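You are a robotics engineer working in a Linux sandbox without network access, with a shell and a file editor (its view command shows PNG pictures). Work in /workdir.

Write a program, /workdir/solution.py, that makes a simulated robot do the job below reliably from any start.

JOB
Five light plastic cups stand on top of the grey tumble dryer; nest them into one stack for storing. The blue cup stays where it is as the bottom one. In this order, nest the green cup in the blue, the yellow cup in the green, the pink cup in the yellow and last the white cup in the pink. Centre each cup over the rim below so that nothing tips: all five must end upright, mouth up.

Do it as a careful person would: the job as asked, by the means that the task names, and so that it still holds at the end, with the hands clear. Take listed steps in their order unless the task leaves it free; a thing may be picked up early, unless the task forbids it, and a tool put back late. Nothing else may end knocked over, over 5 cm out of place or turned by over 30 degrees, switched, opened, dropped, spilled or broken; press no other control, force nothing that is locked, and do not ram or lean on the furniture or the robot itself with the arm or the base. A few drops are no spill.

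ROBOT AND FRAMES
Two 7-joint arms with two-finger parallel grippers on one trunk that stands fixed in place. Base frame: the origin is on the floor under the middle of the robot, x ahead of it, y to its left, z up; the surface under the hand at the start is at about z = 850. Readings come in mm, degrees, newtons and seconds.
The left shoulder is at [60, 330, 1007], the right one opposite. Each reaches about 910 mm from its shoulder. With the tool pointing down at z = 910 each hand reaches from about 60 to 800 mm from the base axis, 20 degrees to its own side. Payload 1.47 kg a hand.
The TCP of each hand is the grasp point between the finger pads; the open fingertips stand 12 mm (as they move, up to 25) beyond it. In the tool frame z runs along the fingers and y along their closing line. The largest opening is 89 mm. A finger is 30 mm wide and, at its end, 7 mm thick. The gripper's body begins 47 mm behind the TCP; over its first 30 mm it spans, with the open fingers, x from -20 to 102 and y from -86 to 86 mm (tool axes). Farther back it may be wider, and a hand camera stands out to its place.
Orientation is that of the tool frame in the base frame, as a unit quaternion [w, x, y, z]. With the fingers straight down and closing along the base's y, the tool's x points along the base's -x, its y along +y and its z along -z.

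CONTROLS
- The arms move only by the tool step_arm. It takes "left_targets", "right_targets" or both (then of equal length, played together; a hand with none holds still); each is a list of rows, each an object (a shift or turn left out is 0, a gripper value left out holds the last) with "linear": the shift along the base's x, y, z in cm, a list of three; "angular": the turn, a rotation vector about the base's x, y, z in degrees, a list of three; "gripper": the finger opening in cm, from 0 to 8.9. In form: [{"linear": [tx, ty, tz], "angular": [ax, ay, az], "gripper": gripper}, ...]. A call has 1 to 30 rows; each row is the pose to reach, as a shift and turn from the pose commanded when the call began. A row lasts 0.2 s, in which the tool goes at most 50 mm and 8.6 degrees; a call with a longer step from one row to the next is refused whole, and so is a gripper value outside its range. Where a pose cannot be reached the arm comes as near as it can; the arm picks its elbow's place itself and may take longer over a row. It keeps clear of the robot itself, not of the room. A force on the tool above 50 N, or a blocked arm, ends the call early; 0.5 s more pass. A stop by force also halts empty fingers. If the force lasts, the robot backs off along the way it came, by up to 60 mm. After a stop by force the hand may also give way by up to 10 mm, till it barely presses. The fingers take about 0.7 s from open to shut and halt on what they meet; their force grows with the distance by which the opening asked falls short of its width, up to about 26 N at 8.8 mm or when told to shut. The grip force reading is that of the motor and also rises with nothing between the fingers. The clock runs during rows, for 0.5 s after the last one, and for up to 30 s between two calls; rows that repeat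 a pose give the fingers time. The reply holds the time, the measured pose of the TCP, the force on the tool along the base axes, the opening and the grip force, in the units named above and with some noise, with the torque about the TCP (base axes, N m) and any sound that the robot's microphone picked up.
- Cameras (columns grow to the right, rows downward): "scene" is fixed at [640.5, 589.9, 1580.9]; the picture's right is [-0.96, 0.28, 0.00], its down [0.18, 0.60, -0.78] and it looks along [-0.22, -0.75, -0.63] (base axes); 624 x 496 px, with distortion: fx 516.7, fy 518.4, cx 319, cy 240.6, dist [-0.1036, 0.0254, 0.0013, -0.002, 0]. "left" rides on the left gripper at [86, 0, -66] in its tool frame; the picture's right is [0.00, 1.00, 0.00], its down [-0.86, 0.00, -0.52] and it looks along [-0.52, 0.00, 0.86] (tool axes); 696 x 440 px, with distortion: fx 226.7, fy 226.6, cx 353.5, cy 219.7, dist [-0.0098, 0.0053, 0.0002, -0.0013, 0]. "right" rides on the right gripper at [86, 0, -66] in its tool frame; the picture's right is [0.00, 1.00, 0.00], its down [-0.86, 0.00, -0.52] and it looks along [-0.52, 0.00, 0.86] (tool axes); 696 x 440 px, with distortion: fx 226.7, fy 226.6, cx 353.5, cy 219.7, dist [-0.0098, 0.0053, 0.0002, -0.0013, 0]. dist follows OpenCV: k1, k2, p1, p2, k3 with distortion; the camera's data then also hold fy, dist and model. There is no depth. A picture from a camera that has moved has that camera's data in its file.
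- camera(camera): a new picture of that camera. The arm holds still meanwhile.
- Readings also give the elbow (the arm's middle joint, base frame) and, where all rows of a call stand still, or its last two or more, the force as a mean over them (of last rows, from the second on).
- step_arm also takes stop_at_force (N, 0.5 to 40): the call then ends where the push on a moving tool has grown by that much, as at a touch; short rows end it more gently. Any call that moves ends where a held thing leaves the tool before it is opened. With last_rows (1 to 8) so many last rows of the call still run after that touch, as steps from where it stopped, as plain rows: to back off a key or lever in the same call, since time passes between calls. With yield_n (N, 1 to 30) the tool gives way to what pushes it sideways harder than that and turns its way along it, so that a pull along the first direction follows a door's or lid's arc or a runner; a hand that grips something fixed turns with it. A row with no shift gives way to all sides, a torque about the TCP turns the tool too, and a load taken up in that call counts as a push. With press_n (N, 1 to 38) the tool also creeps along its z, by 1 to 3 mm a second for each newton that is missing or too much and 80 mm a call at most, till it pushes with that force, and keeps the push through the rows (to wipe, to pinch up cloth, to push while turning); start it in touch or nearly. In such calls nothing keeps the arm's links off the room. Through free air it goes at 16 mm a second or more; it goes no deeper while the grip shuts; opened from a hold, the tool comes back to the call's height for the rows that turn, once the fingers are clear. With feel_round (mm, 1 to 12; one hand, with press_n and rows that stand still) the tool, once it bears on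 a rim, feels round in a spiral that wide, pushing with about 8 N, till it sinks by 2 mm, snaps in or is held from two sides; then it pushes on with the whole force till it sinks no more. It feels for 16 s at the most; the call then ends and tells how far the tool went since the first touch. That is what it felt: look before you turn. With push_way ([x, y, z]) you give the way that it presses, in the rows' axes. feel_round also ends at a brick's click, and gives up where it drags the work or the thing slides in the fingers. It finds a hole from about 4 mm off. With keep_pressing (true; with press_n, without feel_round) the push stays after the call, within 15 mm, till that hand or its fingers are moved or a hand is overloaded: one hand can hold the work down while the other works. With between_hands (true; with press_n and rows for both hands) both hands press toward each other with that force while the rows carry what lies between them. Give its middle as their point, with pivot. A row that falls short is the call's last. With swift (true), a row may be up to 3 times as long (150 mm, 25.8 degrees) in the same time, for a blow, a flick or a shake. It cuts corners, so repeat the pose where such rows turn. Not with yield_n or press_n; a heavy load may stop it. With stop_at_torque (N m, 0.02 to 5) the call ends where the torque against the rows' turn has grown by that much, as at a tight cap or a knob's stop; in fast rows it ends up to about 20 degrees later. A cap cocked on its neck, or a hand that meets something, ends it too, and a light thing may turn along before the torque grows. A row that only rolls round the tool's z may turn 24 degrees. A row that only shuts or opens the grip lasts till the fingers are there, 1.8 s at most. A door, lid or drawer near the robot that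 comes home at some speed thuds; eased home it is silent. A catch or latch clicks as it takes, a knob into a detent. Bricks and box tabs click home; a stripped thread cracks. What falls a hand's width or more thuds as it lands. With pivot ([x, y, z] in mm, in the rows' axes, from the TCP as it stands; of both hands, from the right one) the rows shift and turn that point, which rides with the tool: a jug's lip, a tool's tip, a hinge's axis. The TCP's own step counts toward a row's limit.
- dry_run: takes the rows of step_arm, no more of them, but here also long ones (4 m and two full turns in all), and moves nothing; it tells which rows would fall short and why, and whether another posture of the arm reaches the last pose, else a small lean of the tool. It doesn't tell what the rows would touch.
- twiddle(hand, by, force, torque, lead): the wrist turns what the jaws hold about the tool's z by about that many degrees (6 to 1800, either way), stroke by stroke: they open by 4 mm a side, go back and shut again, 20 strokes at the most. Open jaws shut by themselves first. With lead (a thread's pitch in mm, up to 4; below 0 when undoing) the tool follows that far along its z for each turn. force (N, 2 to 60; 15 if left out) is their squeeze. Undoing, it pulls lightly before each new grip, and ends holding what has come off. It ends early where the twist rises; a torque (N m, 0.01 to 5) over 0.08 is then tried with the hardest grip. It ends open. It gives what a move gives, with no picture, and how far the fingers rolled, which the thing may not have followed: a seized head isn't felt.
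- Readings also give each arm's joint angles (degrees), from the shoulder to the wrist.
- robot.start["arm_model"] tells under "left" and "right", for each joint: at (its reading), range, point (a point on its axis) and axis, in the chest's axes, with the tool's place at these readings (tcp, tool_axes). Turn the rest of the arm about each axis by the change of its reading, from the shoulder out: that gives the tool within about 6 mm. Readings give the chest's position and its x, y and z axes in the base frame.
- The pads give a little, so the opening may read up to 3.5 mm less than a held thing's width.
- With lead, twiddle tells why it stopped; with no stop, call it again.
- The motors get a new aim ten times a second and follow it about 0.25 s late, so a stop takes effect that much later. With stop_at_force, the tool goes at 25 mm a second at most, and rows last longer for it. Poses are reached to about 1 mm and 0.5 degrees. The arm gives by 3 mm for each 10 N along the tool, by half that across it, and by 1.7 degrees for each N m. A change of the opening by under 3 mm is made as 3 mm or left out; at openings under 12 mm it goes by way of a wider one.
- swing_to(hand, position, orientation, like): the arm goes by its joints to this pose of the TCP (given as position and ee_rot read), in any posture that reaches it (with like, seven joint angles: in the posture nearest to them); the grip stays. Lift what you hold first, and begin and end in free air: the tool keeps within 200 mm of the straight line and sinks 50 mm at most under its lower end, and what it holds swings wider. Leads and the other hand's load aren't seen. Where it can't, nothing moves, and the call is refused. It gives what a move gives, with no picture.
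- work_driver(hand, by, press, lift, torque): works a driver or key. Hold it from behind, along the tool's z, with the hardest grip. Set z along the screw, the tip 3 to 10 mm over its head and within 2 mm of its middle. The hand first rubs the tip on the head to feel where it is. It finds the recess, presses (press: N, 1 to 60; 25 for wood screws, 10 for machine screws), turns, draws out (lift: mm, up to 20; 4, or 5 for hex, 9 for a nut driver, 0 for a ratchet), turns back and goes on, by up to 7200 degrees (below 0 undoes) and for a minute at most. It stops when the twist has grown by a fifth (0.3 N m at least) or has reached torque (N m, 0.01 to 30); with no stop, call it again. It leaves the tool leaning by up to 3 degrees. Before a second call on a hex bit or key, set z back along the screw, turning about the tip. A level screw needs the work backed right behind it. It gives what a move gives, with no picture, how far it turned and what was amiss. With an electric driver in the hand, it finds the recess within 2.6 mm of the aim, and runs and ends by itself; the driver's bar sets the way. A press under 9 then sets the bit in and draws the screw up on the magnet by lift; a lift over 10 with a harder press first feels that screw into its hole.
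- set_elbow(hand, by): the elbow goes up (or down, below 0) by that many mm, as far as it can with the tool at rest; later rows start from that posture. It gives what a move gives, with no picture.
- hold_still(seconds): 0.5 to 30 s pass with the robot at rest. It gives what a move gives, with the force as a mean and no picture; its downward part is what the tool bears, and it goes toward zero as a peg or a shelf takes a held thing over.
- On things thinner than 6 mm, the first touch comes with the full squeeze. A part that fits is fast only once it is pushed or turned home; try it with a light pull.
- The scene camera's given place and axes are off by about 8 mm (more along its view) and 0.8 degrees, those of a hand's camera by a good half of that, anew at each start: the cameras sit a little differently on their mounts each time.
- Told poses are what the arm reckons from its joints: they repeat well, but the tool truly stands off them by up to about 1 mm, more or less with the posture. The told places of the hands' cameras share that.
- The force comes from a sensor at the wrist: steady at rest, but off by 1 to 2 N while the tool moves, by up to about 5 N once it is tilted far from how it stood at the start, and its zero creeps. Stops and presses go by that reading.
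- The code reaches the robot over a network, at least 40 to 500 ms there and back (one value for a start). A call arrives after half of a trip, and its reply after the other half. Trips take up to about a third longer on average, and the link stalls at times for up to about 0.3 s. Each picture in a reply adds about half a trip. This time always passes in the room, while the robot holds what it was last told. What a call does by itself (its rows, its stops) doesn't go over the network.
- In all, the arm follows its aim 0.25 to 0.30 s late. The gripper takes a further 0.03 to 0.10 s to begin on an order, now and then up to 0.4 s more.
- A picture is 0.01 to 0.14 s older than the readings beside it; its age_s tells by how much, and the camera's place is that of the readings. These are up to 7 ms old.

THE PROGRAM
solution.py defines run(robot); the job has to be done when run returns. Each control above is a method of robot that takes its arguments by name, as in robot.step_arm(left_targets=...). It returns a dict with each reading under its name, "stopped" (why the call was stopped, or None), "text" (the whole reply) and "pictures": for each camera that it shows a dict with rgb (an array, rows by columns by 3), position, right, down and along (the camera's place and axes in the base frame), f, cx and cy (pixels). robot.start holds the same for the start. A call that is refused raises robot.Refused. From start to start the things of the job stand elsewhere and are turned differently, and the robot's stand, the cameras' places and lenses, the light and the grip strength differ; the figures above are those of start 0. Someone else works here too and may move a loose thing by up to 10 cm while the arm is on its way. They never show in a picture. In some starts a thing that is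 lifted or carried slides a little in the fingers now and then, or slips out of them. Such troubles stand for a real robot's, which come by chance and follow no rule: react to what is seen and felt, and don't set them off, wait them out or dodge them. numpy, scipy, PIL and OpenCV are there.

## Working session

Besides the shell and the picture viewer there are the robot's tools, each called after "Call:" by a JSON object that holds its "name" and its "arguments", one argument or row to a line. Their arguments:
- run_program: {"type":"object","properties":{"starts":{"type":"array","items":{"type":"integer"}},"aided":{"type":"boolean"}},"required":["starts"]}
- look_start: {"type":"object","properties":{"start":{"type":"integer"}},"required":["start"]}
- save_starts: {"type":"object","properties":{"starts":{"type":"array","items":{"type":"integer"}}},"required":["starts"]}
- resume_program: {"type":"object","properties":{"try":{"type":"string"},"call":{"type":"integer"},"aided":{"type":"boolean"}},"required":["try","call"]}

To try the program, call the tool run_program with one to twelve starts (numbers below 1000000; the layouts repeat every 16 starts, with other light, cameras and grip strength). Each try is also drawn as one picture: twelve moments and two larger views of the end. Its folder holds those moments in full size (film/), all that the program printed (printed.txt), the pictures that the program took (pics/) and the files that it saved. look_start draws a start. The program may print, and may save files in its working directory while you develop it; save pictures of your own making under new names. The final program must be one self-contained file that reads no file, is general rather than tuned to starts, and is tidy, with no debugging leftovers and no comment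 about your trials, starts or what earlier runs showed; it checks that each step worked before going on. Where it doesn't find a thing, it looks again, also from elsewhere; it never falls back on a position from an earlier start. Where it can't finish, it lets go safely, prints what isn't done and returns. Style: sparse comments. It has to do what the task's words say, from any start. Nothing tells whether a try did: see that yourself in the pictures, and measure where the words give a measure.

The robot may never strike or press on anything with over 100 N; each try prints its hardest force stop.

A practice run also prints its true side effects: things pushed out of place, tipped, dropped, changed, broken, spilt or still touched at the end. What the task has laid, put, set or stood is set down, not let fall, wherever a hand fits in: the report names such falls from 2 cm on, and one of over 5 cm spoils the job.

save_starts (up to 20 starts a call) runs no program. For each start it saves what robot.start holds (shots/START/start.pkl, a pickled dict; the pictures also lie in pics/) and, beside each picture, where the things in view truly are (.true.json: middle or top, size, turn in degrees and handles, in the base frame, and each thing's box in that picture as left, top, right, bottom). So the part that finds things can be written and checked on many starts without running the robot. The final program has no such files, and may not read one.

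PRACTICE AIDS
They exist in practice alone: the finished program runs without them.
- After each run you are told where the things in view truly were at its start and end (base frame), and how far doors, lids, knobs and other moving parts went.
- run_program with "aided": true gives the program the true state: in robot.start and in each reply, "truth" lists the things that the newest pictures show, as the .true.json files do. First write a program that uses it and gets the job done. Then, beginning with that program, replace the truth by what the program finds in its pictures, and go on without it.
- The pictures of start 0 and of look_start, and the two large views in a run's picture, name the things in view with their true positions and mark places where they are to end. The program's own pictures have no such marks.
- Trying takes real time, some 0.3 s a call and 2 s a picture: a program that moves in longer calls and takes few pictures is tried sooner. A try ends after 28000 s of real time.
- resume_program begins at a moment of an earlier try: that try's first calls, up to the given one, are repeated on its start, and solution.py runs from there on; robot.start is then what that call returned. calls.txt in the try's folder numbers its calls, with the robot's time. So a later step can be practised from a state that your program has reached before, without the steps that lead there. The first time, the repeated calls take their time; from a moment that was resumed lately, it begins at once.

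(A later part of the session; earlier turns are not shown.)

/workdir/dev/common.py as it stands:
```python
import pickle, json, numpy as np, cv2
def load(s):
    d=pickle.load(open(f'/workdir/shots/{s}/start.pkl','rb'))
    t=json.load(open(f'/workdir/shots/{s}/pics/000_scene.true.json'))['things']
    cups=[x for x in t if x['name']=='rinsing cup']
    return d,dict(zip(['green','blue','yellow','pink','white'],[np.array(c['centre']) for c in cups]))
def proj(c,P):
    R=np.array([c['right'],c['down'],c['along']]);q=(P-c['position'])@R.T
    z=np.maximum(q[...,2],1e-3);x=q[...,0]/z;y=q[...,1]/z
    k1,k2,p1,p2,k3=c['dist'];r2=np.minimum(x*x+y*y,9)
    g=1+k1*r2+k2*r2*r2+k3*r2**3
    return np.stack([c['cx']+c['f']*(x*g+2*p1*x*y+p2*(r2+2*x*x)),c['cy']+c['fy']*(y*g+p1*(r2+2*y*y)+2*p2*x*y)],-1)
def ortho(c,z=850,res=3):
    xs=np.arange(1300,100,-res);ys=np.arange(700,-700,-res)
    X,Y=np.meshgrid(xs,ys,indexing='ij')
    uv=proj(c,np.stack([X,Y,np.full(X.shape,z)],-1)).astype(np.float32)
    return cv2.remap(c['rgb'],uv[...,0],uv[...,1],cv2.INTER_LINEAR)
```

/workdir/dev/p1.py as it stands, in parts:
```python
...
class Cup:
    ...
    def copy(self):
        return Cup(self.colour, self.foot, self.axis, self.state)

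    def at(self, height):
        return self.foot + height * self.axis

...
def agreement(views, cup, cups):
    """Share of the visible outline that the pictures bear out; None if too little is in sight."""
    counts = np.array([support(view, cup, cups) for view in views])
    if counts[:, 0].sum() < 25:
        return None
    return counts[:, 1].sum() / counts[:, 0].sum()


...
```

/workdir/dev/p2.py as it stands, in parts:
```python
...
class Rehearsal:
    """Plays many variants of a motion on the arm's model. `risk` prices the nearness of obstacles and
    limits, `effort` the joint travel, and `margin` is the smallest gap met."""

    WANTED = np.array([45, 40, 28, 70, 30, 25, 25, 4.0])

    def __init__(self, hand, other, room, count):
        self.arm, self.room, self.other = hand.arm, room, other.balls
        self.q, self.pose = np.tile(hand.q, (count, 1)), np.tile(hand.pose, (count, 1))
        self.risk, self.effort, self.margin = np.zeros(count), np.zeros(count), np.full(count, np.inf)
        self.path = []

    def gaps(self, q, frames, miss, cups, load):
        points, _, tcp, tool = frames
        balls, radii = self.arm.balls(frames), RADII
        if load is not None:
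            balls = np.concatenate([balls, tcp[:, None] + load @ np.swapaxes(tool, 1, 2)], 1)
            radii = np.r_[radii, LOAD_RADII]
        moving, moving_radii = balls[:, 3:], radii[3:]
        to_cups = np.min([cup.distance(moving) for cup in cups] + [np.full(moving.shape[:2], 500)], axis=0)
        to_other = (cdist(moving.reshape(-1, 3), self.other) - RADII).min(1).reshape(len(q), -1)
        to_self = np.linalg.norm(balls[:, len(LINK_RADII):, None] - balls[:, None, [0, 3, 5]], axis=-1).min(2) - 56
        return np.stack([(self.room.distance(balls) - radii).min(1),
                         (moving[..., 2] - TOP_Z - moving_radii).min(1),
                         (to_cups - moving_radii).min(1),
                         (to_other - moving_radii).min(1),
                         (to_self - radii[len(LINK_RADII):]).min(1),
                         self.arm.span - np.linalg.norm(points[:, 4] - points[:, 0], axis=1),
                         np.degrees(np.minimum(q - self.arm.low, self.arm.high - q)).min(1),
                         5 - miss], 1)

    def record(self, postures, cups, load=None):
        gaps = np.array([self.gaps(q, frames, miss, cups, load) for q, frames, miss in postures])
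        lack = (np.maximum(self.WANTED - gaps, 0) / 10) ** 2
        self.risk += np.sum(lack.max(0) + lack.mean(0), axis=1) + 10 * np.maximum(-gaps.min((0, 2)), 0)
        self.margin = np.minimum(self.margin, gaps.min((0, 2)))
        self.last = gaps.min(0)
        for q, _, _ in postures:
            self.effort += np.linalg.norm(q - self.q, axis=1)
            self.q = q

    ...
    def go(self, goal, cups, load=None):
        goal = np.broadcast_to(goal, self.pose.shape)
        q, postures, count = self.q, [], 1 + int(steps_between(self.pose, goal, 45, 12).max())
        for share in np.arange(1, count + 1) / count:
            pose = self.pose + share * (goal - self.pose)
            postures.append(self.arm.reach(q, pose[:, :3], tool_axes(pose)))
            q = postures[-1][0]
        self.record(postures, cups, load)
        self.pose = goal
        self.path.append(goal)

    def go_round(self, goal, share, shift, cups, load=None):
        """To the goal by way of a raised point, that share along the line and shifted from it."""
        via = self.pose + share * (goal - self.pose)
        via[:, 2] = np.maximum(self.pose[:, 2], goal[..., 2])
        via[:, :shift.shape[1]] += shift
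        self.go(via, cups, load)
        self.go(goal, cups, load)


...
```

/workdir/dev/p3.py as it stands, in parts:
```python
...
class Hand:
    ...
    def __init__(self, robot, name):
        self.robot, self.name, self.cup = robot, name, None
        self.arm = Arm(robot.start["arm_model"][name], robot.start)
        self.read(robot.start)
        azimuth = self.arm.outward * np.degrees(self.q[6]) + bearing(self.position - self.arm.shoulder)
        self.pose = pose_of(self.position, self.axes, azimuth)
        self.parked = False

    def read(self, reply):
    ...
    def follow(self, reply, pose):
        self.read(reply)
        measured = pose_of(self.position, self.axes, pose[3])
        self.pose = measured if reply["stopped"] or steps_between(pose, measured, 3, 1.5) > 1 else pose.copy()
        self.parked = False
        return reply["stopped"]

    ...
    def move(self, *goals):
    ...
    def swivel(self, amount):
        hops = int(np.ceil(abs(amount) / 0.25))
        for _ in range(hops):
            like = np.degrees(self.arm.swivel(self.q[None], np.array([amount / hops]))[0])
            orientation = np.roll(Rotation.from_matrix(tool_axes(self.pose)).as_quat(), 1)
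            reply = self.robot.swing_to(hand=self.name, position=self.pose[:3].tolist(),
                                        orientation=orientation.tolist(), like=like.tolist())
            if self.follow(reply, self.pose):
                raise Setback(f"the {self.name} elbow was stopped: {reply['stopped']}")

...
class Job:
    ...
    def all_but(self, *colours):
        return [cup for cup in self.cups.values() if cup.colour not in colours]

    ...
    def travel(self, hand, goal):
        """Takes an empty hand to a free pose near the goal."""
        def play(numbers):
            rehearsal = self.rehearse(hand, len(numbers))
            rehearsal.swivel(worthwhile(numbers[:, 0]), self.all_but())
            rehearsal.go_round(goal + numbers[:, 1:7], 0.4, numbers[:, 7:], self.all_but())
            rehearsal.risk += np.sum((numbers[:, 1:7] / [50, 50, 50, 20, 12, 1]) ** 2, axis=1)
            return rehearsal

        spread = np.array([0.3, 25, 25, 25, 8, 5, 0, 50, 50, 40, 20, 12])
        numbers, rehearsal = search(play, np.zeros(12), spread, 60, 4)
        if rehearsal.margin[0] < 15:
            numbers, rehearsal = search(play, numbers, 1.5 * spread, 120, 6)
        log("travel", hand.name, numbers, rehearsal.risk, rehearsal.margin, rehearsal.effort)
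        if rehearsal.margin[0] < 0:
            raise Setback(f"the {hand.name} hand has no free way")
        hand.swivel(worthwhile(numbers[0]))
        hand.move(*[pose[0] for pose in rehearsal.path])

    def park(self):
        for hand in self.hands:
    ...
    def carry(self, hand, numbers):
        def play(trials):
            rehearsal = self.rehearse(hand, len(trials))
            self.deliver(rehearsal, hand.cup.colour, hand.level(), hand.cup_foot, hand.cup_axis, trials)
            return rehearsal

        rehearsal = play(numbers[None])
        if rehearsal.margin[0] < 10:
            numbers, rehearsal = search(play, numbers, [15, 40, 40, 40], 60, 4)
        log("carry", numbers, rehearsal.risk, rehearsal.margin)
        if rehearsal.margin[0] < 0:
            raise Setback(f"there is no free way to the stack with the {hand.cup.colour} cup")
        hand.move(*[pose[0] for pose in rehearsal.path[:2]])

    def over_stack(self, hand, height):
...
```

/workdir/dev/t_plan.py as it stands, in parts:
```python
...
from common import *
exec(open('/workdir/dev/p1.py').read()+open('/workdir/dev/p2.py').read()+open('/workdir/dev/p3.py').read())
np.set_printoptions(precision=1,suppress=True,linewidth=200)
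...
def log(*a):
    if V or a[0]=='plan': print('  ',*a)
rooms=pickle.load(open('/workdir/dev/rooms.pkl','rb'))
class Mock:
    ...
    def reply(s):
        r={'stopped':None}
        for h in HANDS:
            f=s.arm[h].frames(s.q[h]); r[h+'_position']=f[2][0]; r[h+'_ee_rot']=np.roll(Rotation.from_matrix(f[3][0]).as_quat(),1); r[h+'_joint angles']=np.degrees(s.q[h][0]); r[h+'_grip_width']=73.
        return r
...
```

```bash
cd /workdir && python3 - <<'E'
s=open('dev/p2.py').read()
s=s.replace("WANTED = np.array([45, 40, 28, 70, 30, 25, 25, 4.0])","WANTED = np.array([45, 40, 28, 70, 30, 25, 25, 30])")
s=s.replace("                         5 - miss], 1)","                         40 - 10 * miss], 1)")
s=s.replace("        self.last = gaps.min(0)\n","        self.last = np.minimum(getattr(self, 'last', 999), gaps.min(0))\n")
s=s.replace('''        via[:, :shift.shape[1]] += shift
''','''        via[:, :shift.shape[1]] += shift
        self.effort += np.linalg.norm(shift, axis=1) / 150
''')
open('dev/p2.py','w').write(s)
s=open('dev/p3.py').read()
s=s.replace("rehearsal.margin, rehearsal.effort)","rehearsal.last[0].round(), rehearsal.effort)").replace('rehearsal.risk, rehearsal.margin)','rehearsal.risk, rehearsal.last[0].round())')
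open('dev/p3.py','w').write(s)
s=open('dev/t_plan.py').read()
s=s.replace("if V or a[0]=='plan': print('  ',*a)","if V or a[0]=='plan' or (a[0]=='travel' and a[3][0]>1.5): print('  ',*a)")
open('dev/t_plan.py','w').write(s)
E
export OMP_NUM_THREADS=1 OPENBLAS_NUM_THREADS=1; (python3 dev/t_plan.py 0 1 2 3 4 5 6 7 > /tmp/a.txt 2>&1 &  python3 dev/t_plan.py 8 9 10 11 12 13 14 15 > /tmp/b.txt 2>&1; wait); cat /tmp/a.txt /tmp/b.txt | sed 's/  */ /g; s/\. / /g'
```

```text
start 0
 travel right [ 1 -21.8 47.6 -26 -12.5 -0.9 0 -17.1 109.7 -26 -28.4 -19.1] [3.4] [ 34 172 285 204 215 99 22 40.] [5.5]
 plan green left [ -0.1 -1.7 -0.6 1.2 20.1 -39.6 -55.3 -8.3 -4.9 6.6] [0.6] [161 56 24 251 309 33 49 39.] [5.]
 plan green right [ 0.9 -16.5 -3 -32.8 50.3 5.1 5.7 -5.1 5.3 10.1] [1.6] [ 43 54 23 161 302 59 37 40.] [6.8]
 plan yellow left [ -0 3.3 -2.2 -47 7.7 -51.5 -48.6 4.8 -5.6 -6.6] [0.3] [324 57 25 216 309 49 46 40.] [4.4]
 plan yellow right [ 0.7 -10.1 -1.5 -36.4 11.4 25 14.9 2 0.7 -3.3] [0.4] [ 51 57 25 117 302 58 48 40.] [5.]
 plan pink left [ -1.2 -147.7 25.2 -21.8 89.9 -9.9 -30.7 -1.9 -18.3 24.1] [29.] [145 41 15 82 272 5 37 25.] [14.9]
 plan pink right [ 1.1 -15.8 33.7 26.3 56.8 -19.8 6.9 -36.6 8.7 -1.2] [2.5] [ 40 54 23 153 302 132 33 40.] [7.]
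 plan white left [ -0.1 -0.3 0.3 -29.3 20.1 -71.3 -47.2 1.2 1.6 -4.1] [0.6] [297 56 24 113 309 41 49 39.] [4.8]
 plan white right [ 0.1 5.9 -10.8 -46.3 21.6 21.6 26.1 12.5 3.9 -7.4] [0.7] [ 52 56 24 181 287 42 40 39.] [5.]
 time 12.6
start 1
 plan green left [ -0.4 22.6 -35.9 32.6 33.6 38.7 -24.4 -9.7 -47.2 1.7] [1.] [ 45 55 23 263 308 90 47 38.] [7.]
 plan green right [ 0 -2 -12.1 5.5 39 57.7 30.8 6.1 11.8 4.9] [1.2] [ 55 55 23 154 308 29 47 40.] [5.3]
 plan yellow left [ -0.3 6.3 5.3 -1.8 47.4 -39 -10.7 1.5 13.9 -11 ] [1.4] [106 54 23 81 308 29 47 39.] [6.2]
 plan yellow right [ 0 -15.6 -9.3 -39.8 22.4 5.1 29.4 5.9 1 4 ] [0.7] [250 55 24 270 308 33 47 39.] [4.2]
 plan pink left [ -0.8 -47.5 -42.3 32 45.9 21.7 -7 -54 7.4 40.9] [1.3] [ 49 54 23 207 308 91 47 39.] [6.9]
 plan pink right [ -1.2 99.2 35 -6.1 102.8 16.1 -16.3 -76 -26.8 -3.9] [22.4] [ 63 41 23 77 308 6 33 18.] [10.2]
 plan white right [ -0.1 -18.8 0.6 -17.2 36.5 2.2 28.9 -10.6 -0.8 -1.9] [1.1] [256 55 23 238 308 38 47 40.] [4.6]
 time 11.6
start 2
 plan green left [ 0.3 -4.4 -5 -21.7 -0.8 2.8 -46.1 -0.9 1.8 -2 ] [0.1] [ 51 58 26 250 309 38 47 36.] [5.2]
 plan green right [ 0.2 -11.9 -2.4 -15.6 76.2 23.5 8.3 -15.2 12.1 32.1] [2.] [109 41 24 90 292 22 31 35.] [9.5]
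 plan yellow left [ -0 0.5 -3.2 -49.3 -6.6 -47 -28.1 1.9 -0.8 -2.2] [0.1] [328 58 26 147 303 56 47 40.] [4.1]
 plan yellow right [ -0.1 -0.8 -2 -32.7 4.7 56.5 51.5 1.9 -4 -6.4] [0.2] [258 57 26 179 297 35 46 40.] [4.5]
 plan pink left [ 0 -3.1 -3.6 9.4 19.4 -26 -46 -6.6 13.7 8.2] [0.6] [198 56 24 230 308 36 47 39.] [5.3]
 plan pink right [ 0.1 2.3 -9.3 -5.2 15.9 43.7 49.7 -21.6 -14.3 -9.2] [0.5] [192 56 25 160 308 50 47 39.] [4.7]
 plan white left [ -0 67.6 70 -10 28.2 -6 -7.5 -38.1 20.8 -16.2] [0.9] [178 55 23 74 308 33 47 39.] [6.5]
 plan white right [ -0 6.4 -4.5 -27.9 17.4 19.2 45.2 -8.1 -5 -20.4] [0.5] [163 56 24 141 308 31 47 39.] [4.6]
 time 9.4
start 3
 plan green left [ -0 -7.3 1.9 -23.1 11.8 -15.5 -42.1 3.5 -2.6 -5.3] [0.4] [ 51 57 25 287 308 59 48 39.] [4.]
 plan green right [ -0.1 -47.7 -26.5 72.6 92.4 28.7 28.3 -17 -177.9 75.3] [21.] [ 89 41 22 90 283 6 30 20.] [13.2]
 plan yellow left [ -0 -8.7 18.1 -49.1 12.3 -52 -44.8 5.2 5.2 0.7] [0.4] [253 56 25 243 308 34 48 39.] [4.3]
 plan yellow right [ -0 -6.2 8.7 -38 17.2 57.1 40.1 1.9 -2.2 3.1] [0.5] [249 56 24 205 308 43 48 39.] [4.1]
 plan pink left [ -0 15.2 3.1 9.9 49.5 -46.4 -56.2 4.4 -0.5 -7.1] [1.4] [135 54 23 281 308 30 48 39.] [5.8]
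 plan pink right [ 0 4 14.2 -3.1 49.2 35 33.6 2.6 -35.3 9.6] [1.4] [132 54 23 227 308 32 48 39.] [6.2]
 plan white left [ -0.6 -5.9 11.5 -35.2 29.5 -51.3 -30.7 -14.5 -0 -27.3] [0.9] [269 55 23 134 308 54 47 39.] [5.2]
 plan white right [ 0.1 0.6 9.8 -29.9 27.7 42 42.1 7.3 -2.1 2.9] [0.9] [246 55 24 218 308 30 46 39.] [4.7]
 time 11.8
start 4
 plan green left [ -0 13.5 -14.7 -20.6 4.3 -39.1 -51.7 -12.6 11.8 -3.9] [0.2] [282 57 26 204 309 59 48 39.] [4.2]
 plan green right [ -0.5 -112.2 -2.2 40.2 29.9 46.1 1.7 17.6 44.8 19.3] [2.4] [ 36 55 23 147 285 73 42 39.] [7.]
 plan yellow left [ 0 -11.6 9.3 -41.1 4.6 -35.5 -53.7 3.4 0.7 2.1] [0.2] [281 57 26 191 308 38 47 40.] [4.2]
 plan yellow right [ 1.1 -14.6 11 -52.9 13.2 20.1 1.4 -25.4 -1.2 -8.4] [0.5] [ 45 56 25 80 285 76 43 40.] [5.9]
 plan pink right [ 1.1 7.6 87.8 -38.9 36.9 -33.9 33.6 -37.7 -79.6 -20 ] [1.1] [ 45 55 23 212 285 30 42 38.] [9.7]
 plan white left [ -0.4 -92.1 -42.8 -4 23.1 -68.4 -64.4 -35.3 12.2 -0.6] [1.3] [153 55 22 66 308 48 47 40.] [6.]
 plan white right [ 0.5 -16.6 6.1 -40.7 17.4 8 23.2 4.3 2.2 -6.4] [0.6] [ 44 56 24 185 294 37 47 39.] [5.1]
 time 8.4
start 5
 travel right [ 0.8 13.5 54.5 -0.6 -9.2 -4 0 25 128.2 -45.9 -36.5 -6.3] [4.5] [ 30 200 273 225 223 105 21 40.] [5.2]
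 plan green left [ -0 -3.2 16.4 -11.1 30.9 -45.3 -78.7 -3.6 15.8 11.6] [1.] [127 55 23 207 309 24 49 39.] [5.4]
 plan green right [ 1 6.2 4.6 18.2 54.6 4.9 -10.3 -39.1 24.9 19.7] [4.4] [ 38 54 23 134 303 24 29 37.] [7.8]
 plan yellow left [ -0.1 -0.2 0.5 -23.9 10.4 -66.7 -64.8 -4.2 -10.4 -3 ] [0.3] [271 57 25 158 308 37 49 39.] [4.8]
 plan yellow right [ 0.9 -8.9 2.7 -39.8 2.8 26 9.6 -3.9 2.4 0.9] [0.1] [ 54 58 26 144 292 63 48 39.] [5.1]
 plan pink right [ 0.1 -6.6 21.7 -25.5 40.2 -46.9 11.8 -27 3.7 24 ] [4.4] [ 35 54 23 238 312 25 34 39.] [7.8]
 plan white left [ -0.2 47.1 19.8 1.7 43.1 -79.7 -55.8 30.7 47.9 22.3] [1.3] [132 54 23 72 308 73 48 39.] [6.3]
 plan white right [ 0.4 -11 10.7 -49.8 11.9 -4.4 15.1 7.6 3.6 -7.2] [0.4] [ 52 56 25 228 277 36 43 39.] [5.4]
 time 8.6
start 6
 plan green left [ 0.1 -22.4 0.3 -47.8 16.6 -20.1 -16.5 1 -7.8 -10.1] [0.5] [ 51 56 24 328 309 25 47 39.] [4.3]
 plan green right [ 0 4.4 0.4 -17.8 38.1 61.6 44.2 6.4 2.7 3.1] [1.1] [139 55 23 173 306 27 47 39.] [4.]
 plan yellow left [ -0.1 10.3 15.9 -11.5 27.3 -54.4 -15.5 -5.9 -5.5 -4.1] [0.8] [ 56 55 24 101 313 45 49 39.] [4.9]
 plan yellow right [ 0.2 66.1 18.9 -27.4 44.4 61.5 50.8 -10.5 14 -20.2] [1.3] [178 54 23 261 306 23 47 39.] [6.2]
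 plan pink left [ -1.1 -22.9 -72.2 51.5 34.8 11.4 -8 -75.9 -8.9 43.3] [20.4] [ 33 55 11 319 312 31 48 26.] [8.8]
 plan white left [ -0.1 2.4 -82.1 31 98.6 -18.8 17.7 -103.1 12.5 42.8] [17.9] [ 96 41 24 150 310 6 38 31.] [9.3]
 plan white right [ -0.1 3.1 -6.8 -18.8 58.1 14.5 31.5 -7 3.2 -12 ] [1.5] [171 55 23 197 306 36 47 39.] [5.2]
 time 13.1
start 7
 plan green left [ 0 -4.8 1.4 -43.5 -0.9 -29.4 -36.6 1.6 2.4 0.6] [0.1] [244 58 26 270 309 37 47 40.] [4.]
 plan green right [ -0.1 4.6 10.4 -20.8 12.6 62.6 28.3 1.6 -4.3 2.2] [0.4] [236 56 25 102 308 42 48 39.] [4.8]
 plan yellow left [ 0 -2.8 6 -41.2 7.2 -45.9 -37.8 6.7 -1.4 0.6] [0.2] [281 57 26 244 308 43 47 40.] [4.2]
 plan yellow right [ -0 0.7 0.9 -34.9 12.8 61.8 41.4 5.2 0 1.4] [0.4] [247 56 25 158 308 42 48 40.] [4.2]
 plan pink left [ 0 -3.7 -3 0 22.9 -20.1 -45.9 -28.5 1.5 -21.2] [0.7] [ 60 55 24 248 308 44 47 40.] [4.9]
 plan pink right [ -1.6 20.8 29.7 -42.9 97.2 6.4 -0.1 -45.7 -25.7 98.7] [746.5] [ 85 42 -28 64 308 -3 25 -12.] [11.8]
 plan white left [ -0.2 18 16.3 -24.1 53.5 -54.9 -39.2 -33.5 -3.4 16.3] [1.5] [ 89 54 23 80 308 26 47 39.] [6.9]
 plan white right [ 0 4 2.4 -19 23.8 17.5 37.9 -7.8 6.8 1.5] [0.7] [ 48 55 24 182 308 30 48 39.] [4.7]
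 time 12.0
start 8
 plan green left [ -0.1 -15.9 4.5 -49.9 9.6 -36.9 -50.7 5.1 -3.6 -2.4] [0.3] [187 57 25 269 308 39 48 40.] [4.1]
 plan green right [ 0 21.5 -6 -3.4 26.2 74.1 33.5 2.6 3.1 2.5] [0.8] [207 55 24 102 308 38 48 39.] [5.2]
 plan yellow left [ -0 -4.1 5.6 -46.8 14.8 -59.2 -43.6 6.6 -5.7 1.5] [0.5] [195 56 25 186 308 39 44 39.] [4.5]
 plan yellow right [ 0.1 1.4 22.3 -35.4 13.7 68.7 45 -2 -5.8 -2.9] [0.4] [200 56 25 183 308 38 47 40.] [4.5]
 plan pink left [ -0.1 0.8 -122.7 49.2 68.7 -32 -71.6 -18.2 19.4 52.9] [31.2] [ 65 39 23 246 308 2 38 12.] [9.3]
 plan pink right [-0.1 -6.4 9.6 7.7 67.3 20.7 56.9 4.2 24.2 -7.9] [6.2] [ 36 49 23 281 308 22 48 34.] [8.6]
 plan white left [ -0.1 -9.3 0.6 -4.2 29.7 -61.4 -38.8 -25.2 -5.4 -22.8] [0.9] [184 55 23 102 308 46 47 39.] [4.8]
 plan white right [ -0.2 12.1 -10.3 -59.9 27.4 10.4 13.7 0.8 12.5 -4.7] [1.] [174 55 24 192 318 36 23 39.] [5.4]
 time 12.3
start 9
 plan green left [ -0.1 -9.3 21.1 -18.4 28.1 -45 -75.2 -5.7 16.6 15.4] [0.9] [187 55 24 297 308 29 49 39.] [5.]
 plan green right [ -0.2 -18.7 8.4 -1.7 37.6 27.1 15 -26.6 26 45.3] [1.3] [ 42 55 23 226 301 24 45 39.] [6.3]
 plan yellow left [ -0.4 -8.1 -19.5 -48.9 22.5 -60.9 -43.9 -7.1 -0.1 -17.5] [0.7] [309 55 24 226 308 42 48 39.] [4.8]
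 plan yellow right [ -0.1 1.4 7.2 -32.4 16.4 54.5 30.4 1.4 -1.6 -2.4] [0.5] [ 47 56 24 216 301 50 45 40.] [4.]
 plan pink left [ 0.2 54.2 -42 0.7 78.5 -57.4 -56 19.2 14.5 31.6] [10.4] [141 35 12 254 308 15 40 33.] [9.7]
 plan pink right [ -0.3 -76.3 44.9 -50.9 50.7 32.4 32.5 0.2 38.2 29 ] [2.] [ 39 54 23 278 303 66 47 40.] [7.7]
 plan white left [ -0.2 8.9 46.5 -15.8 46.9 -91.2 -52.8 15.4 24.2 0.2] [1.3] [111 54 23 69 308 66 49 40.] [5.9]
 plan white right [ -0.3 -32.1 -2 -52.7 26.1 -19 18 21.1 -24.1 -25.6] [0.9] [ 43 55 24 238 253 32 27 39.] [5.9]
 time 10.0
start 10
 plan green left [ -0 -4.4 5.2 -14.1 29.3 -37.4 -43 -5.9 6.1 -6.1] [0.9] [238 55 23 299 308 42 48 39.] [4.4]
 plan green right [ 0.1 -12.5 -5.6 5 42.5 29.6 14.5 16.2 -8.7 27.8] [1.2] [ 57 54 23 251 307 28 47 39.] [5.7]
 plan yellow left [ -0 -20.5 9.2 -24.1 31.4 -42.5 -42.4 8.7 -1.7 -12.4] [1.] [306 55 23 282 308 31 48 38.] [4.1]
 plan yellow right [ 0 -19.3 -4.7 -30.9 26.3 37.6 21.6 -10.2 0.1 -5.6] [0.8] [ 62 55 24 226 307 40 47 39.] [3.9]
 plan pink right [ -0.1 -49.2 38 -43.7 55.7 13.5 16.8 -0.4 15.3 27.9] [6.5] [ 41 54 17 267 308 17 47 38.] [7.1]
 plan white left [ -1.1 -36.7 39.3 -8.8 50.9 -23.5 -21.1 -60.6 -15.1 5.4] [1.4] [177 54 23 94 308 45 47 40.] [7.5]
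 plan white right [ 0.1 -54.5 68 -112.1 40.7 11.8 11.6 -6.1 -7.3 -28 ] [1.2] [ 52 54 23 251 308 43 45 40.] [5.7]
 time 9.0
start 11
 travel right [ 1 13.9 45.4 -19.9 -8 -3.8 0 60.5 81.1 -40.4 -33.2 -20.1] [2.4] [ 37 196 304 244 201 74 20 40.] [5.5]
 plan green left [ -0.2 -7.2 5.9 9.3 35.6 -39.7 -44.3 -3.6 -7.7 -0.7] [1.1] [129 55 23 227 309 29 48 39.] [5.3]
 plan green right [ 1.2 -12.6 36.2 38.8 54.5 11.9 -9.9 -40.2 -6.1 12.9] [3.8] [ 39 54 23 130 303 51 32 39.] [7.4]
 plan yellow left [ 0.1 -6.5 -3.6 -29.9 25.9 -46 -53.9 5.4 -12.5 -12.2] [0.8] [265 55 24 228 308 26 48 38.] [4.2]
 plan yellow right [ 1 -19.1 -4.6 -9.1 21 13 -1.6 -12.7 -9 -8.1] [0.7] [ 46 56 24 169 303 66 48 40.] [5.1]
 plan pink right [ 0.9 -12.8 16.1 -60.4 34 17.1 12 -2.7 -26.7 16.2] [8.] [ 33 55 23 277 303 51 35 35.] [9.5]
 plan white left [ 0.4 28.9 83.1 -121.8 76.9 -96.4 -68.2 56.3 107.3 -76.7] [1.7] [ 68 41 24 70 294 88 40 40.] [8.4]
 plan white right [ 0.2 -5.3 0.2 -12 33.3 -51.7 4.4 54.4 -7.8 35.4] [2.3] [ 42 55 23 189 168 62 19 39.] [6.5]
 time 9.1
start 12
 plan green left [ -0.1 -11.9 0.7 -45.1 8.2 -39 -46.4 1 -0.2 -6.2] [0.3] [235 57 25 267 308 38 48 40.] [3.9]
 plan green right [ -0.1 -5.3 0.2 -13.2 10.8 53.8 24.2 1.1 -2.5 -3.9] [0.3] [238 57 25 122 308 46 47 39.] [4.5]
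 plan yellow left [ -0.1 -2.9 -1.9 -45.2 12.2 -62.9 -38.9 8.7 -6.5 4.8] [0.4] [242 56 25 158 308 33 47 39.] [4.5]
 plan yellow right [ -0 4 1.1 -47.3 12.4 52.8 36.4 12.9 4.2 -1.2] [0.4] [246 56 25 207 291 33 40 39.] [4.6]
 plan pink left [ 0 3.2 17.7 -4.2 35.1 -33.9 -69.2 -2.7 -0 -17.9] [1.1] [101 55 23 269 308 25 47 38.] [5.4]
 plan pink right [ 0.7 33.8 122.9 35.2 77.7 62.3 60.7 12.9 -47.1 71.1] [15.3] [113 39 10 243 308 14 40 36.] [11.5]
 plan white left [ -0.2 12.5 8 2 28.1 -75 -42.9 -33.4 2.6 -28.5] [0.9] [205 55 24 94 308 41 48 39.] [5.3]
 plan white right [ 0.1 -18.6 -0.3 -31.6 26 20.6 33.2 5.2 9.7 -5.3] [0.8] [197 55 24 219 308 34 39 39.] [4.7]
 time 11.4
start 13
 plan green left [ 0.7 -48.4 -52.9 -25.9 44.7 2 -14.3 -10.1 2.6 -29.7] [1.3] [ 71 54 23 177 308 37 48 39.] [6.2]
 plan green right [ -0 -13.1 4.6 -17.7 22.3 44.3 23.1 -1.2 -7.4 -4.5] [0.7] [115 55 24 227 308 36 47 39.] [4.]
 plan yellow left [ -0.1 -10.9 7.6 -14.5 45.2 -57.7 -34.6 4.4 9.1 -12.1] [1.3] [ 49 54 23 139 308 36 47 39.] [4.5]
 plan yellow right [ -0.1 -17 -4.7 -37.4 26.3 20.5 29.4 1.9 -1.3 -8.6] [0.8] [249 55 24 372 308 29 47 39.] [4.2]
 plan pink left [ -0.3 -154.8 -83.6 19.6 66.4 30.5 -20.9 43.5 -49 8.9] [1.9] [ 45 50 23 195 308 27 21 32.] [10.3]
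 plan pink right [ 0 40.5 2.1 -13.4 69 32.9 -7.9 30.4 -6.8 24.4] [3.] [ 46 41 23 208 308 18 47 27.] [8.5]
 plan white right [ 0 -7.9 -11.4 -6.8 39.4 11.5 23.4 -24.9 -21.1 -41.3] [1.2] [221 55 23 341 308 33 47 39.] [4.9]
 time 8.6
start 14
 plan green left [ 0 2.4 -3.4 -8.3 11.4 -25.3 -48.1 -7.9 -4 -12.1] [0.4] [107 57 25 260 308 43 48 39.] [4.1]
 plan green right [ -0.3 -4.3 0.8 -12.3 42.6 40.1 29.3 -7.8 -8 18.5] [1.2] [147 54 23 180 306 28 46 38.] [6.]
 plan yellow left [ -0 0.2 2.7 -34.4 15.2 -53.3 -36.8 -4.5 0.5 -2.8] [0.5] [299 56 25 135 308 37 47 39.] [4.2]
 plan yellow right [ -0.1 -2.1 2.1 -34 12 41.4 38.4 -6.7 -1.4 -10.8] [0.4] [286 56 25 268 306 35 47 40.] [4.3]
 plan pink left [ 0.2 55.1 -35.7 0.5 47 -74.4 -46 19.1 9.6 28.4] [1.6] [116 54 23 243 308 20 47 36.] [7.5]
 plan pink right [ 0.2 25.4 43.2 -11.3 32.2 54.6 18.1 -4 -58.2 31 ] [13.5] [202 55 10 218 308 17 48 34.] [6.9]
 plan white left [ -0.4 -21 -32.7 53.5 49.1 -6.1 -31.5 -15.4 -27.5 1.4] [2.5] [230 54 21 67 308 36 47 37.] [8.8]
 plan white right [ 0.1 2.2 5.7 -17 25.9 27.3 42.2 -13 -2.2 -6.8] [0.8] [202 55 24 243 308 34 47 39.] [4.5]
 time 9.4
start 15
 plan green left [ 0 -11.1 0.3 -20.8 20.8 -16.7 -39.3 -2.2 -4.8 -6.6] [0.6] [131 56 24 264 308 40 47 39.] [3.9]
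 plan green right [ -0.6 40.3 -9.3 -28.3 60.9 30.7 -36 -43.5 -24.3 22.4] [1.6] [168 55 23 70 305 29 46 35.] [7.8]
 plan yellow left [ -0 -6.4 4.8 -24 25.1 -50.5 -35.7 3.6 -6.6 -4.4] [0.8] [255 55 24 188 308 36 47 39.] [4.1]
 plan yellow right [ -0 -11.7 5.4 -40.2 17.3 41.5 28.3 8 -1.1 -1.5] [0.5] [249 56 24 253 305 33 46 39.] [4.2]
 plan pink left [ 0.7 36.8 -44.1 -15.1 60.8 -51.6 -58 39.1 130.4 1.9] [28.4] [127 55 1 275 308 15 47 36.] [9.7]
 plan pink right [ -0 -4.4 10.6 -6.4 40.3 36.3 19.5 11.2 -36.1 10.8] [1.6] [118 54 23 258 308 25 47 38.] [6.]
 plan white left [ 0.1 3 -1.1 -0.7 42.7 -52.7 -26.7 -34.1 27.2 -10.6] [1.2] [178 54 23 111 308 50 47 40.] [5.4]
 plan white right [ 0 -17.8 5.6 -31.4 31.1 5.3 21.3 5.1 -5.2 -9.8] [1.] [161 55 23 253 308 36 47 39.] [4.5]
 time 11.9
```

```bash
cd /workdir && cat > dev/dbg.py <<'E'


import pickle, copy
np.set_printoptions(precision=1, suppress=True, linewidth=200)
DBG = {"truth": None, "t": 0, "n": 0, "call": 0}


def log(*a):
    line = " ".join(str(x) for x in (f"[{DBG['call']} {DBG['t']:.0f}s]",) + a)
    with open("log.txt", "a") as f:
        f.write(" ".join(line.split()) + "\n")


def report(job, views, missing):
    DBG["n"] += 1
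    truth = [t for t in (DBG["truth"] or []) if t["name"] == "rinsing cup"]
    out = []
    for cup in job.all_but():
        share = agreement(views, cup, job.all_but())
        text = f"{cup.colour[0]}:{'-' if share is None else round(share, 2)}"
        if truth:
            t = min(truth, key=lambda t: np.linalg.norm(np.array(t["centre"]) - cup.at(44)))
            d = cup.at(44) - np.array(t["centre"])
            text += f"({d[0]:.1f},{d[1]:.1f},{d[2]:.1f})" if np.linalg.norm(d) < 45 else "(?)"
            if cup.state != "standing":
                text += f"L{cup.lean:.1f}/{t.get('tilt')}"
        out.append(text)
    log("obs", DBG["n"], "".join(v.name[0] for v in views), *out, list(missing) or "")
    pickle.dump(dict(views=[(v.name, v.picture, v.mount.copy(), v.balls, v.radii, v.drift.copy()) for v in views],
                     cups=[copy.deepcopy(c.__dict__) for c in job.all_but()], truth=truth, room=job.room.__dict__),
                open(f"obs{DBG['n']:02d}.pkl", "wb"))


class Spy:
    def __init__(self, robot):
        self.robot, self.start, self.Refused = robot, robot.start, robot.Refused
        DBG["truth"] = robot.start.get("truth")

    def __getattr__(self, name):
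        def call(**k):
            DBG["call"] += 1
            try:
                r = getattr(self.robot, name)(**k)
            except self.robot.Refused as e:
                log("REFUSED", name, e)
                raise
            if r.get("truth"):
                DBG["truth"] = r["truth"]
            DBG["t"] = r.get("t", DBG["t"])
            if r.get("stopped"):
                log("STOP", r["stopped"])
            for word in ("thud", "click", "sound", "short"):
                if word in r.get("text", "") and name != "camera":
                    log("TEXT", r["text"][-300:])
                    break
            return r
        return call


_run = run


def run(robot):
    _run(Spy(robot))
E
cat > dev/build.sh <<'E'
#!/bin/bash
cd /workdir
if [ "$1" = final ]; then
  cat dev/p1.py dev/p2.py dev/p3.py | grep -v -E '^\s*(log|report)\(|# dbg$' > solution.py
else
  cat dev/p1.py dev/p2.py dev/p3.py dev/dbg.py > solution.py
fi
python3 -m py_compile solution.py && rm -rf __pycache__ && wc -l solution.py
E
chmod +x dev/build.sh
python3 - <<'E'
s=open('/workdir/dev/p2.py').read()
s=s.replace("gaps.min(0))\n        for q, _, _","gaps.min(0))  # dbg\n        for q, _, _")
open('/workdir/dev/p2.py','w').write(s)
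s=open('/workdir/dev/p3.py').read()
s=s.replace('''        hand.move(*[pose[0] for pose in rehearsal.path])
''','''        hand.move(*[pose[0] for pose in rehearsal.path])
        log("q err", np.degrees(hand.q - rehearsal.q[0]))
''').replace('''        hand.move(*[pose[0] for pose in rehearsal.path[:2]])
''','''        hand.move(*[pose[0] for pose in rehearsal.path[:2]])
''').replace('''            if self.follow(reply, self.pose):
''','''            log("swing", np.array(reply[self.name + "_joint angles"]) - like, reply[self.name + "_position"] - self.pose[:3])
            if self.follow(reply, self.pose):
''').replace('''        self.parked = False
        return reply["stopped"]''','''        log("resync", measured - pose) if np.any(self.pose != pose) else None
        self.parked = False
        return reply["stopped"]''')
open('/workdir/dev/p3.py','w').write(s)
E
dev/build.sh
```

```text
1120 solution.py
```

Call:
{"name": "run_program", "arguments": {
  "starts": [0],
  "aided": true
}}

```text
start 0: the program crashed; ended at 56 s after 30 calls; force stops 0; side effects: none; picture: runs/006_start0/film.png
truly, at the start (base frame, mm): rinsing cup middle [742.0, 68.0, 894.0], turned 51.0 degrees; rinsing cup middle [571.0, 2.0, 894.0], turned -31.0 degrees; rinsing cup middle [421.0, 79.0, 894.0], turned -68.0 degrees; rinsing cup middle [759.0, -212.0, 894.0], turned -115.0 degrees; rinsing cup middle [404.0, -55.0, 894.0], turned -9.0 degrees
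truly, at the end (base frame, mm): rinsing cup middle [742.0, 68.0, 894.0], turned 51.0 degrees; rinsing cup middle [571.0, 2.0, 894.0], turned -31.0 degrees; rinsing cup middle [421.0, 79.0, 894.0], turned -68.0 degrees; rinsing cup middle [759.0, -212.0, 894.0], turned -115.0 degrees; rinsing cup middle [404.0, -55.0, 894.0], turned -9.0 degrees; tumble dryer water tank middle [798.0, 62.0, 768.0], slid to 0.0 (shut 0.0, open 200.0); tumble dryer program dial middle [615.0, 145.0, 776.0], turned to -0.0 degrees (shut 0.0, open 315.0); spray bottle middle [1050.0, 0.0, 985.0], turned -180.0 degrees; spray bottle trigger middle [1087.0, 0.0, 1075.0], turned to -0.0 degrees (shut 0.0, open 20.0); tumble dryer power button middle [460.0, 136.0, 760.0], slid to -0.0 (shut 0.0, open 2.0)
truly, parts that move: tumble dryer program dial turns from 0 (shut) to 315 (open) degrees: -0 at the start, -0 to -0 on the way, -0 at the end; tumble dryer power button slides from 0 (shut) to 2 (open) mm: -0 at the start, -0 to -0 on the way, -0 at the end; tumble dryer start button slides from 0 (shut) to 2 (open) mm: -0 at the start, -0 to -0 on the way, -0 at the end; tumble dryer water tank slides from 0 (shut) to 200 (open) mm: 0 at the start, 0 to 0 on the way, 0 at the end; spray bottle trigger turns from 0 (shut) to 20 (open) degrees: -0 at the start, -0 to -0 on the way, -0 at the end
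Traceback (most recent call last):
  File "solution.py", line 1120, in run
    _run(Spy(robot))
    ~~~~^^^^^^^^^^^^
  File "solution.py", line 1054, in run
    job.work()
    ~~~~~~~~^^
  File "solution.py", line 1047, in work
    self.nest(colour)
    ~~~~~~~~~^^^^^^^^
  File "solution.py", line 1037, in nest
    hand, numbers = self.pick(colour)
                    ~~~~~~~~~^^^^^^^^
  File "solution.py", line 958, in pick
    pose[:2] = cup.foot[:2]
    ~~~~^^^^
ValueError: assignment destination is read-only
```

```bash
cd /workdir && cat runs/006_start0/log.txt; sed -i 's/goal = np.broadcast_to(goal, self.pose.shape)/goal = goal + np.zeros_like(self.pose)/' dev/p2.py; dev/build.sh
```

```text
[0 0s] find white 0.88 [404.5 -53.4 850. ]
[0 0s] travel left [ -0.1 -2.5 0.7 -3.9 -0.8 -0.4 0. -9.5 11.4 -19.3 12.6 -1. ] [0.] [472. 191. 289. 149. 211. 63. 30. 40.] [3.3]
[2 11s] q err [-1.3 0. 0.5 -0.1 1. 0.7 -1. ]
[2 11s] travel right [ 1. 13.9 45.4 -19.9 -8. -3.8 0. 60.5 81.1 -40.4 -33.2 -20.1] [4.7] [ 29. 197. 277. 235. 214. 68. 22. 40.] [5.5]
[3 13s] swing [-1.7 0.3 0.9 0. 0.5 -0.1 -0.7] [0. 0.4 0. ]
[4 14s] swing [ 1.5 -0.3 -0.8 0. -0.5 0. 0.6] [-0.1 0.1 0. ]
[5 15s] swing [-0.8 0.2 0.5 -0. 0.3 0. -0.3] [0. 0.3 0. ]
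[6 16s] swing [ 1.4 -0.1 -0.9 0. -0.5 0. 0.4] [ 0.1 0.1 -0.1]
[7 16s] swing [ 2.4 -0.1 -1.6 -0. -0.7 -0. 0.8] [0. 0. 0.]
[9 26s] q err [ 1. -0.1 -0.5 0.3 -1. -0.4 0.5]
[12 26s] travel left [0. 0. 0. 0. 0. 0. 0. 0. 0. 0. 0. 0.] [0.] [411. 191. 145. 199. 304. 216. 48. 40.] [1.2]
[14 31s] q err [ 2.6 0.4 -2.3 0.3 -1.1 -0.5 1. ]
[15 31s] travel left [ -0. 0.1 -1.2 -1.4 -0.2 -0.7 0. 6.4 12.5 -12.4 3.3 5.1] [0.] [411. 193. 145. 200. 309. 210. 48. 40.] [1.3]
[17 36s] q err [-0.5 -0.2 0. 0.2 0.8 0.3 -0.6]
[17 36s] travel right [0. 0. 0. 0. 0. 0. 0. 0. 0. 0. 0. 0.] [0.] [ 58. 197. 144. 271. 310. 219. 47. 40.] [0.9]
[19 40s] q err [ 1.3 0. -1.1 0.2 -0.7 -0.4 0.6]
[20 40s] travel right [ 0.2 -10.6 18.7 -2.9 -5.3 0.2 0. 36.9 20.9 -11.9 -2.2 9.4] [0.3] [ 50. 184. 144. 263. 298. 215. 45. 40.] [1.5]
[21 42s] swing [ 2.4 0.5 -2.2 0.1 -1.5 -0.2 1. ] [-0.1 0.1 -0.3]
[23 46s] q err [ 1.9 -0. -0.8 0.3 -2.1 -0.7 1.4]
[23 46s] obs 1 srllrslr b:0.93(-1.1,0.5,-0.0) g:0.93(-1.3,0.6,0.0) y:0.95(-0.7,0.7,0.0) p:0.95(-1.4,0.5,-0.0) w:0.96(-0.6,0.5,0.0)
[26 46s] obs 2 lrs b:0.95(-0.7,1.0,-0.0) g:0.95(-1.0,0.7,0.0) y:1.0(-0.2,1.1,0.0) p:0.98(-1.0,0.8,-0.0) w:0.98(-0.3,0.4,0.0)
[26 46s] plan green left [ -0.1 -1.7 -0.6 1.2 19.8 -39.5 -55.2 -8.3 -4.9 6.6] [0.6] [160. 56. 24. 254. 307. 33. 48. 39.] [5.1]
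[26 46s] plan green right [ -0.2 -61.6 20.4 -110.9 37.5 56.1 18.6 17.5 41.4 29.6] [2.2] [ 38. 55. 23. 221. 298. 38. 45. 39.] [7.6]
[30 56s] obs 3 ls b:0.86(-0.5,1.0,-0.0) g:0.99(-1.0,0.9,0.0) y:0.94(-0.2,0.6,0.0) p:0.98(-0.8,3.7,-0.0) w:0.78(-1.3,0.2,0.0)
1120 solution.py
```

Call:
{"name": "run_program", "arguments": {
  "starts": [0],
  "aided": true
}}

```text
start 0: the program ran to its end; ended at 237 s after 174 calls; force stops 0; side effects: none; picture: runs/007_start0/film.png
truly, at the start (base frame, mm): rinsing cup middle [742.0, 68.0, 894.0], turned 51.0 degrees; rinsing cup middle [571.0, 2.0, 894.0], turned -31.0 degrees; rinsing cup middle [421.0, 79.0, 894.0], turned -68.0 degrees; rinsing cup middle [759.0, -212.0, 894.0], turned -115.0 degrees; rinsing cup middle [404.0, -55.0, 894.0], turned -9.0 degrees
truly, at the end (base frame, mm): rinsing cup middle [569.0, 6.0, 947.0], turned 30.0 degrees; rinsing cup middle [569.0, 6.0, 894.0], turned -36.0 degrees; rinsing cup middle [570.0, 7.0, 998.0], turned -73.0 degrees; rinsing cup middle [570.0, 7.0, 1050.0], turned -97.0 degrees; rinsing cup middle [571.0, 6.0, 1103.0], turned 15.0 degrees
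truly, parts that move: tumble dryer program dial turns from 0 (shut) to 315 (open) degrees: -0 at the start, -0 to -0 on the way, -0 at the end; tumble dryer power button slides from 0 (shut) to 2 (open) mm: -0 at the start, -0 to -0 on the way, -0 at the end; tumble dryer start button slides from 0 (shut) to 2 (open) mm: -0 at the start, -0 to -0 on the way, -0 at the end; tumble dryer water tank slides from 0 (shut) to 200 (open) mm: 0 at the start, 0 to 0 on the way, 0 at the end; spray bottle trigger turns from 0 (shut) to 20 (open) degrees: -0 at the start, -0 to -0 on the way, -0 at the end; refill pump slides from 0 (shut) to 30 (open) mm: -0 at the start, -0 to -0 on the way, -0 at the end
```

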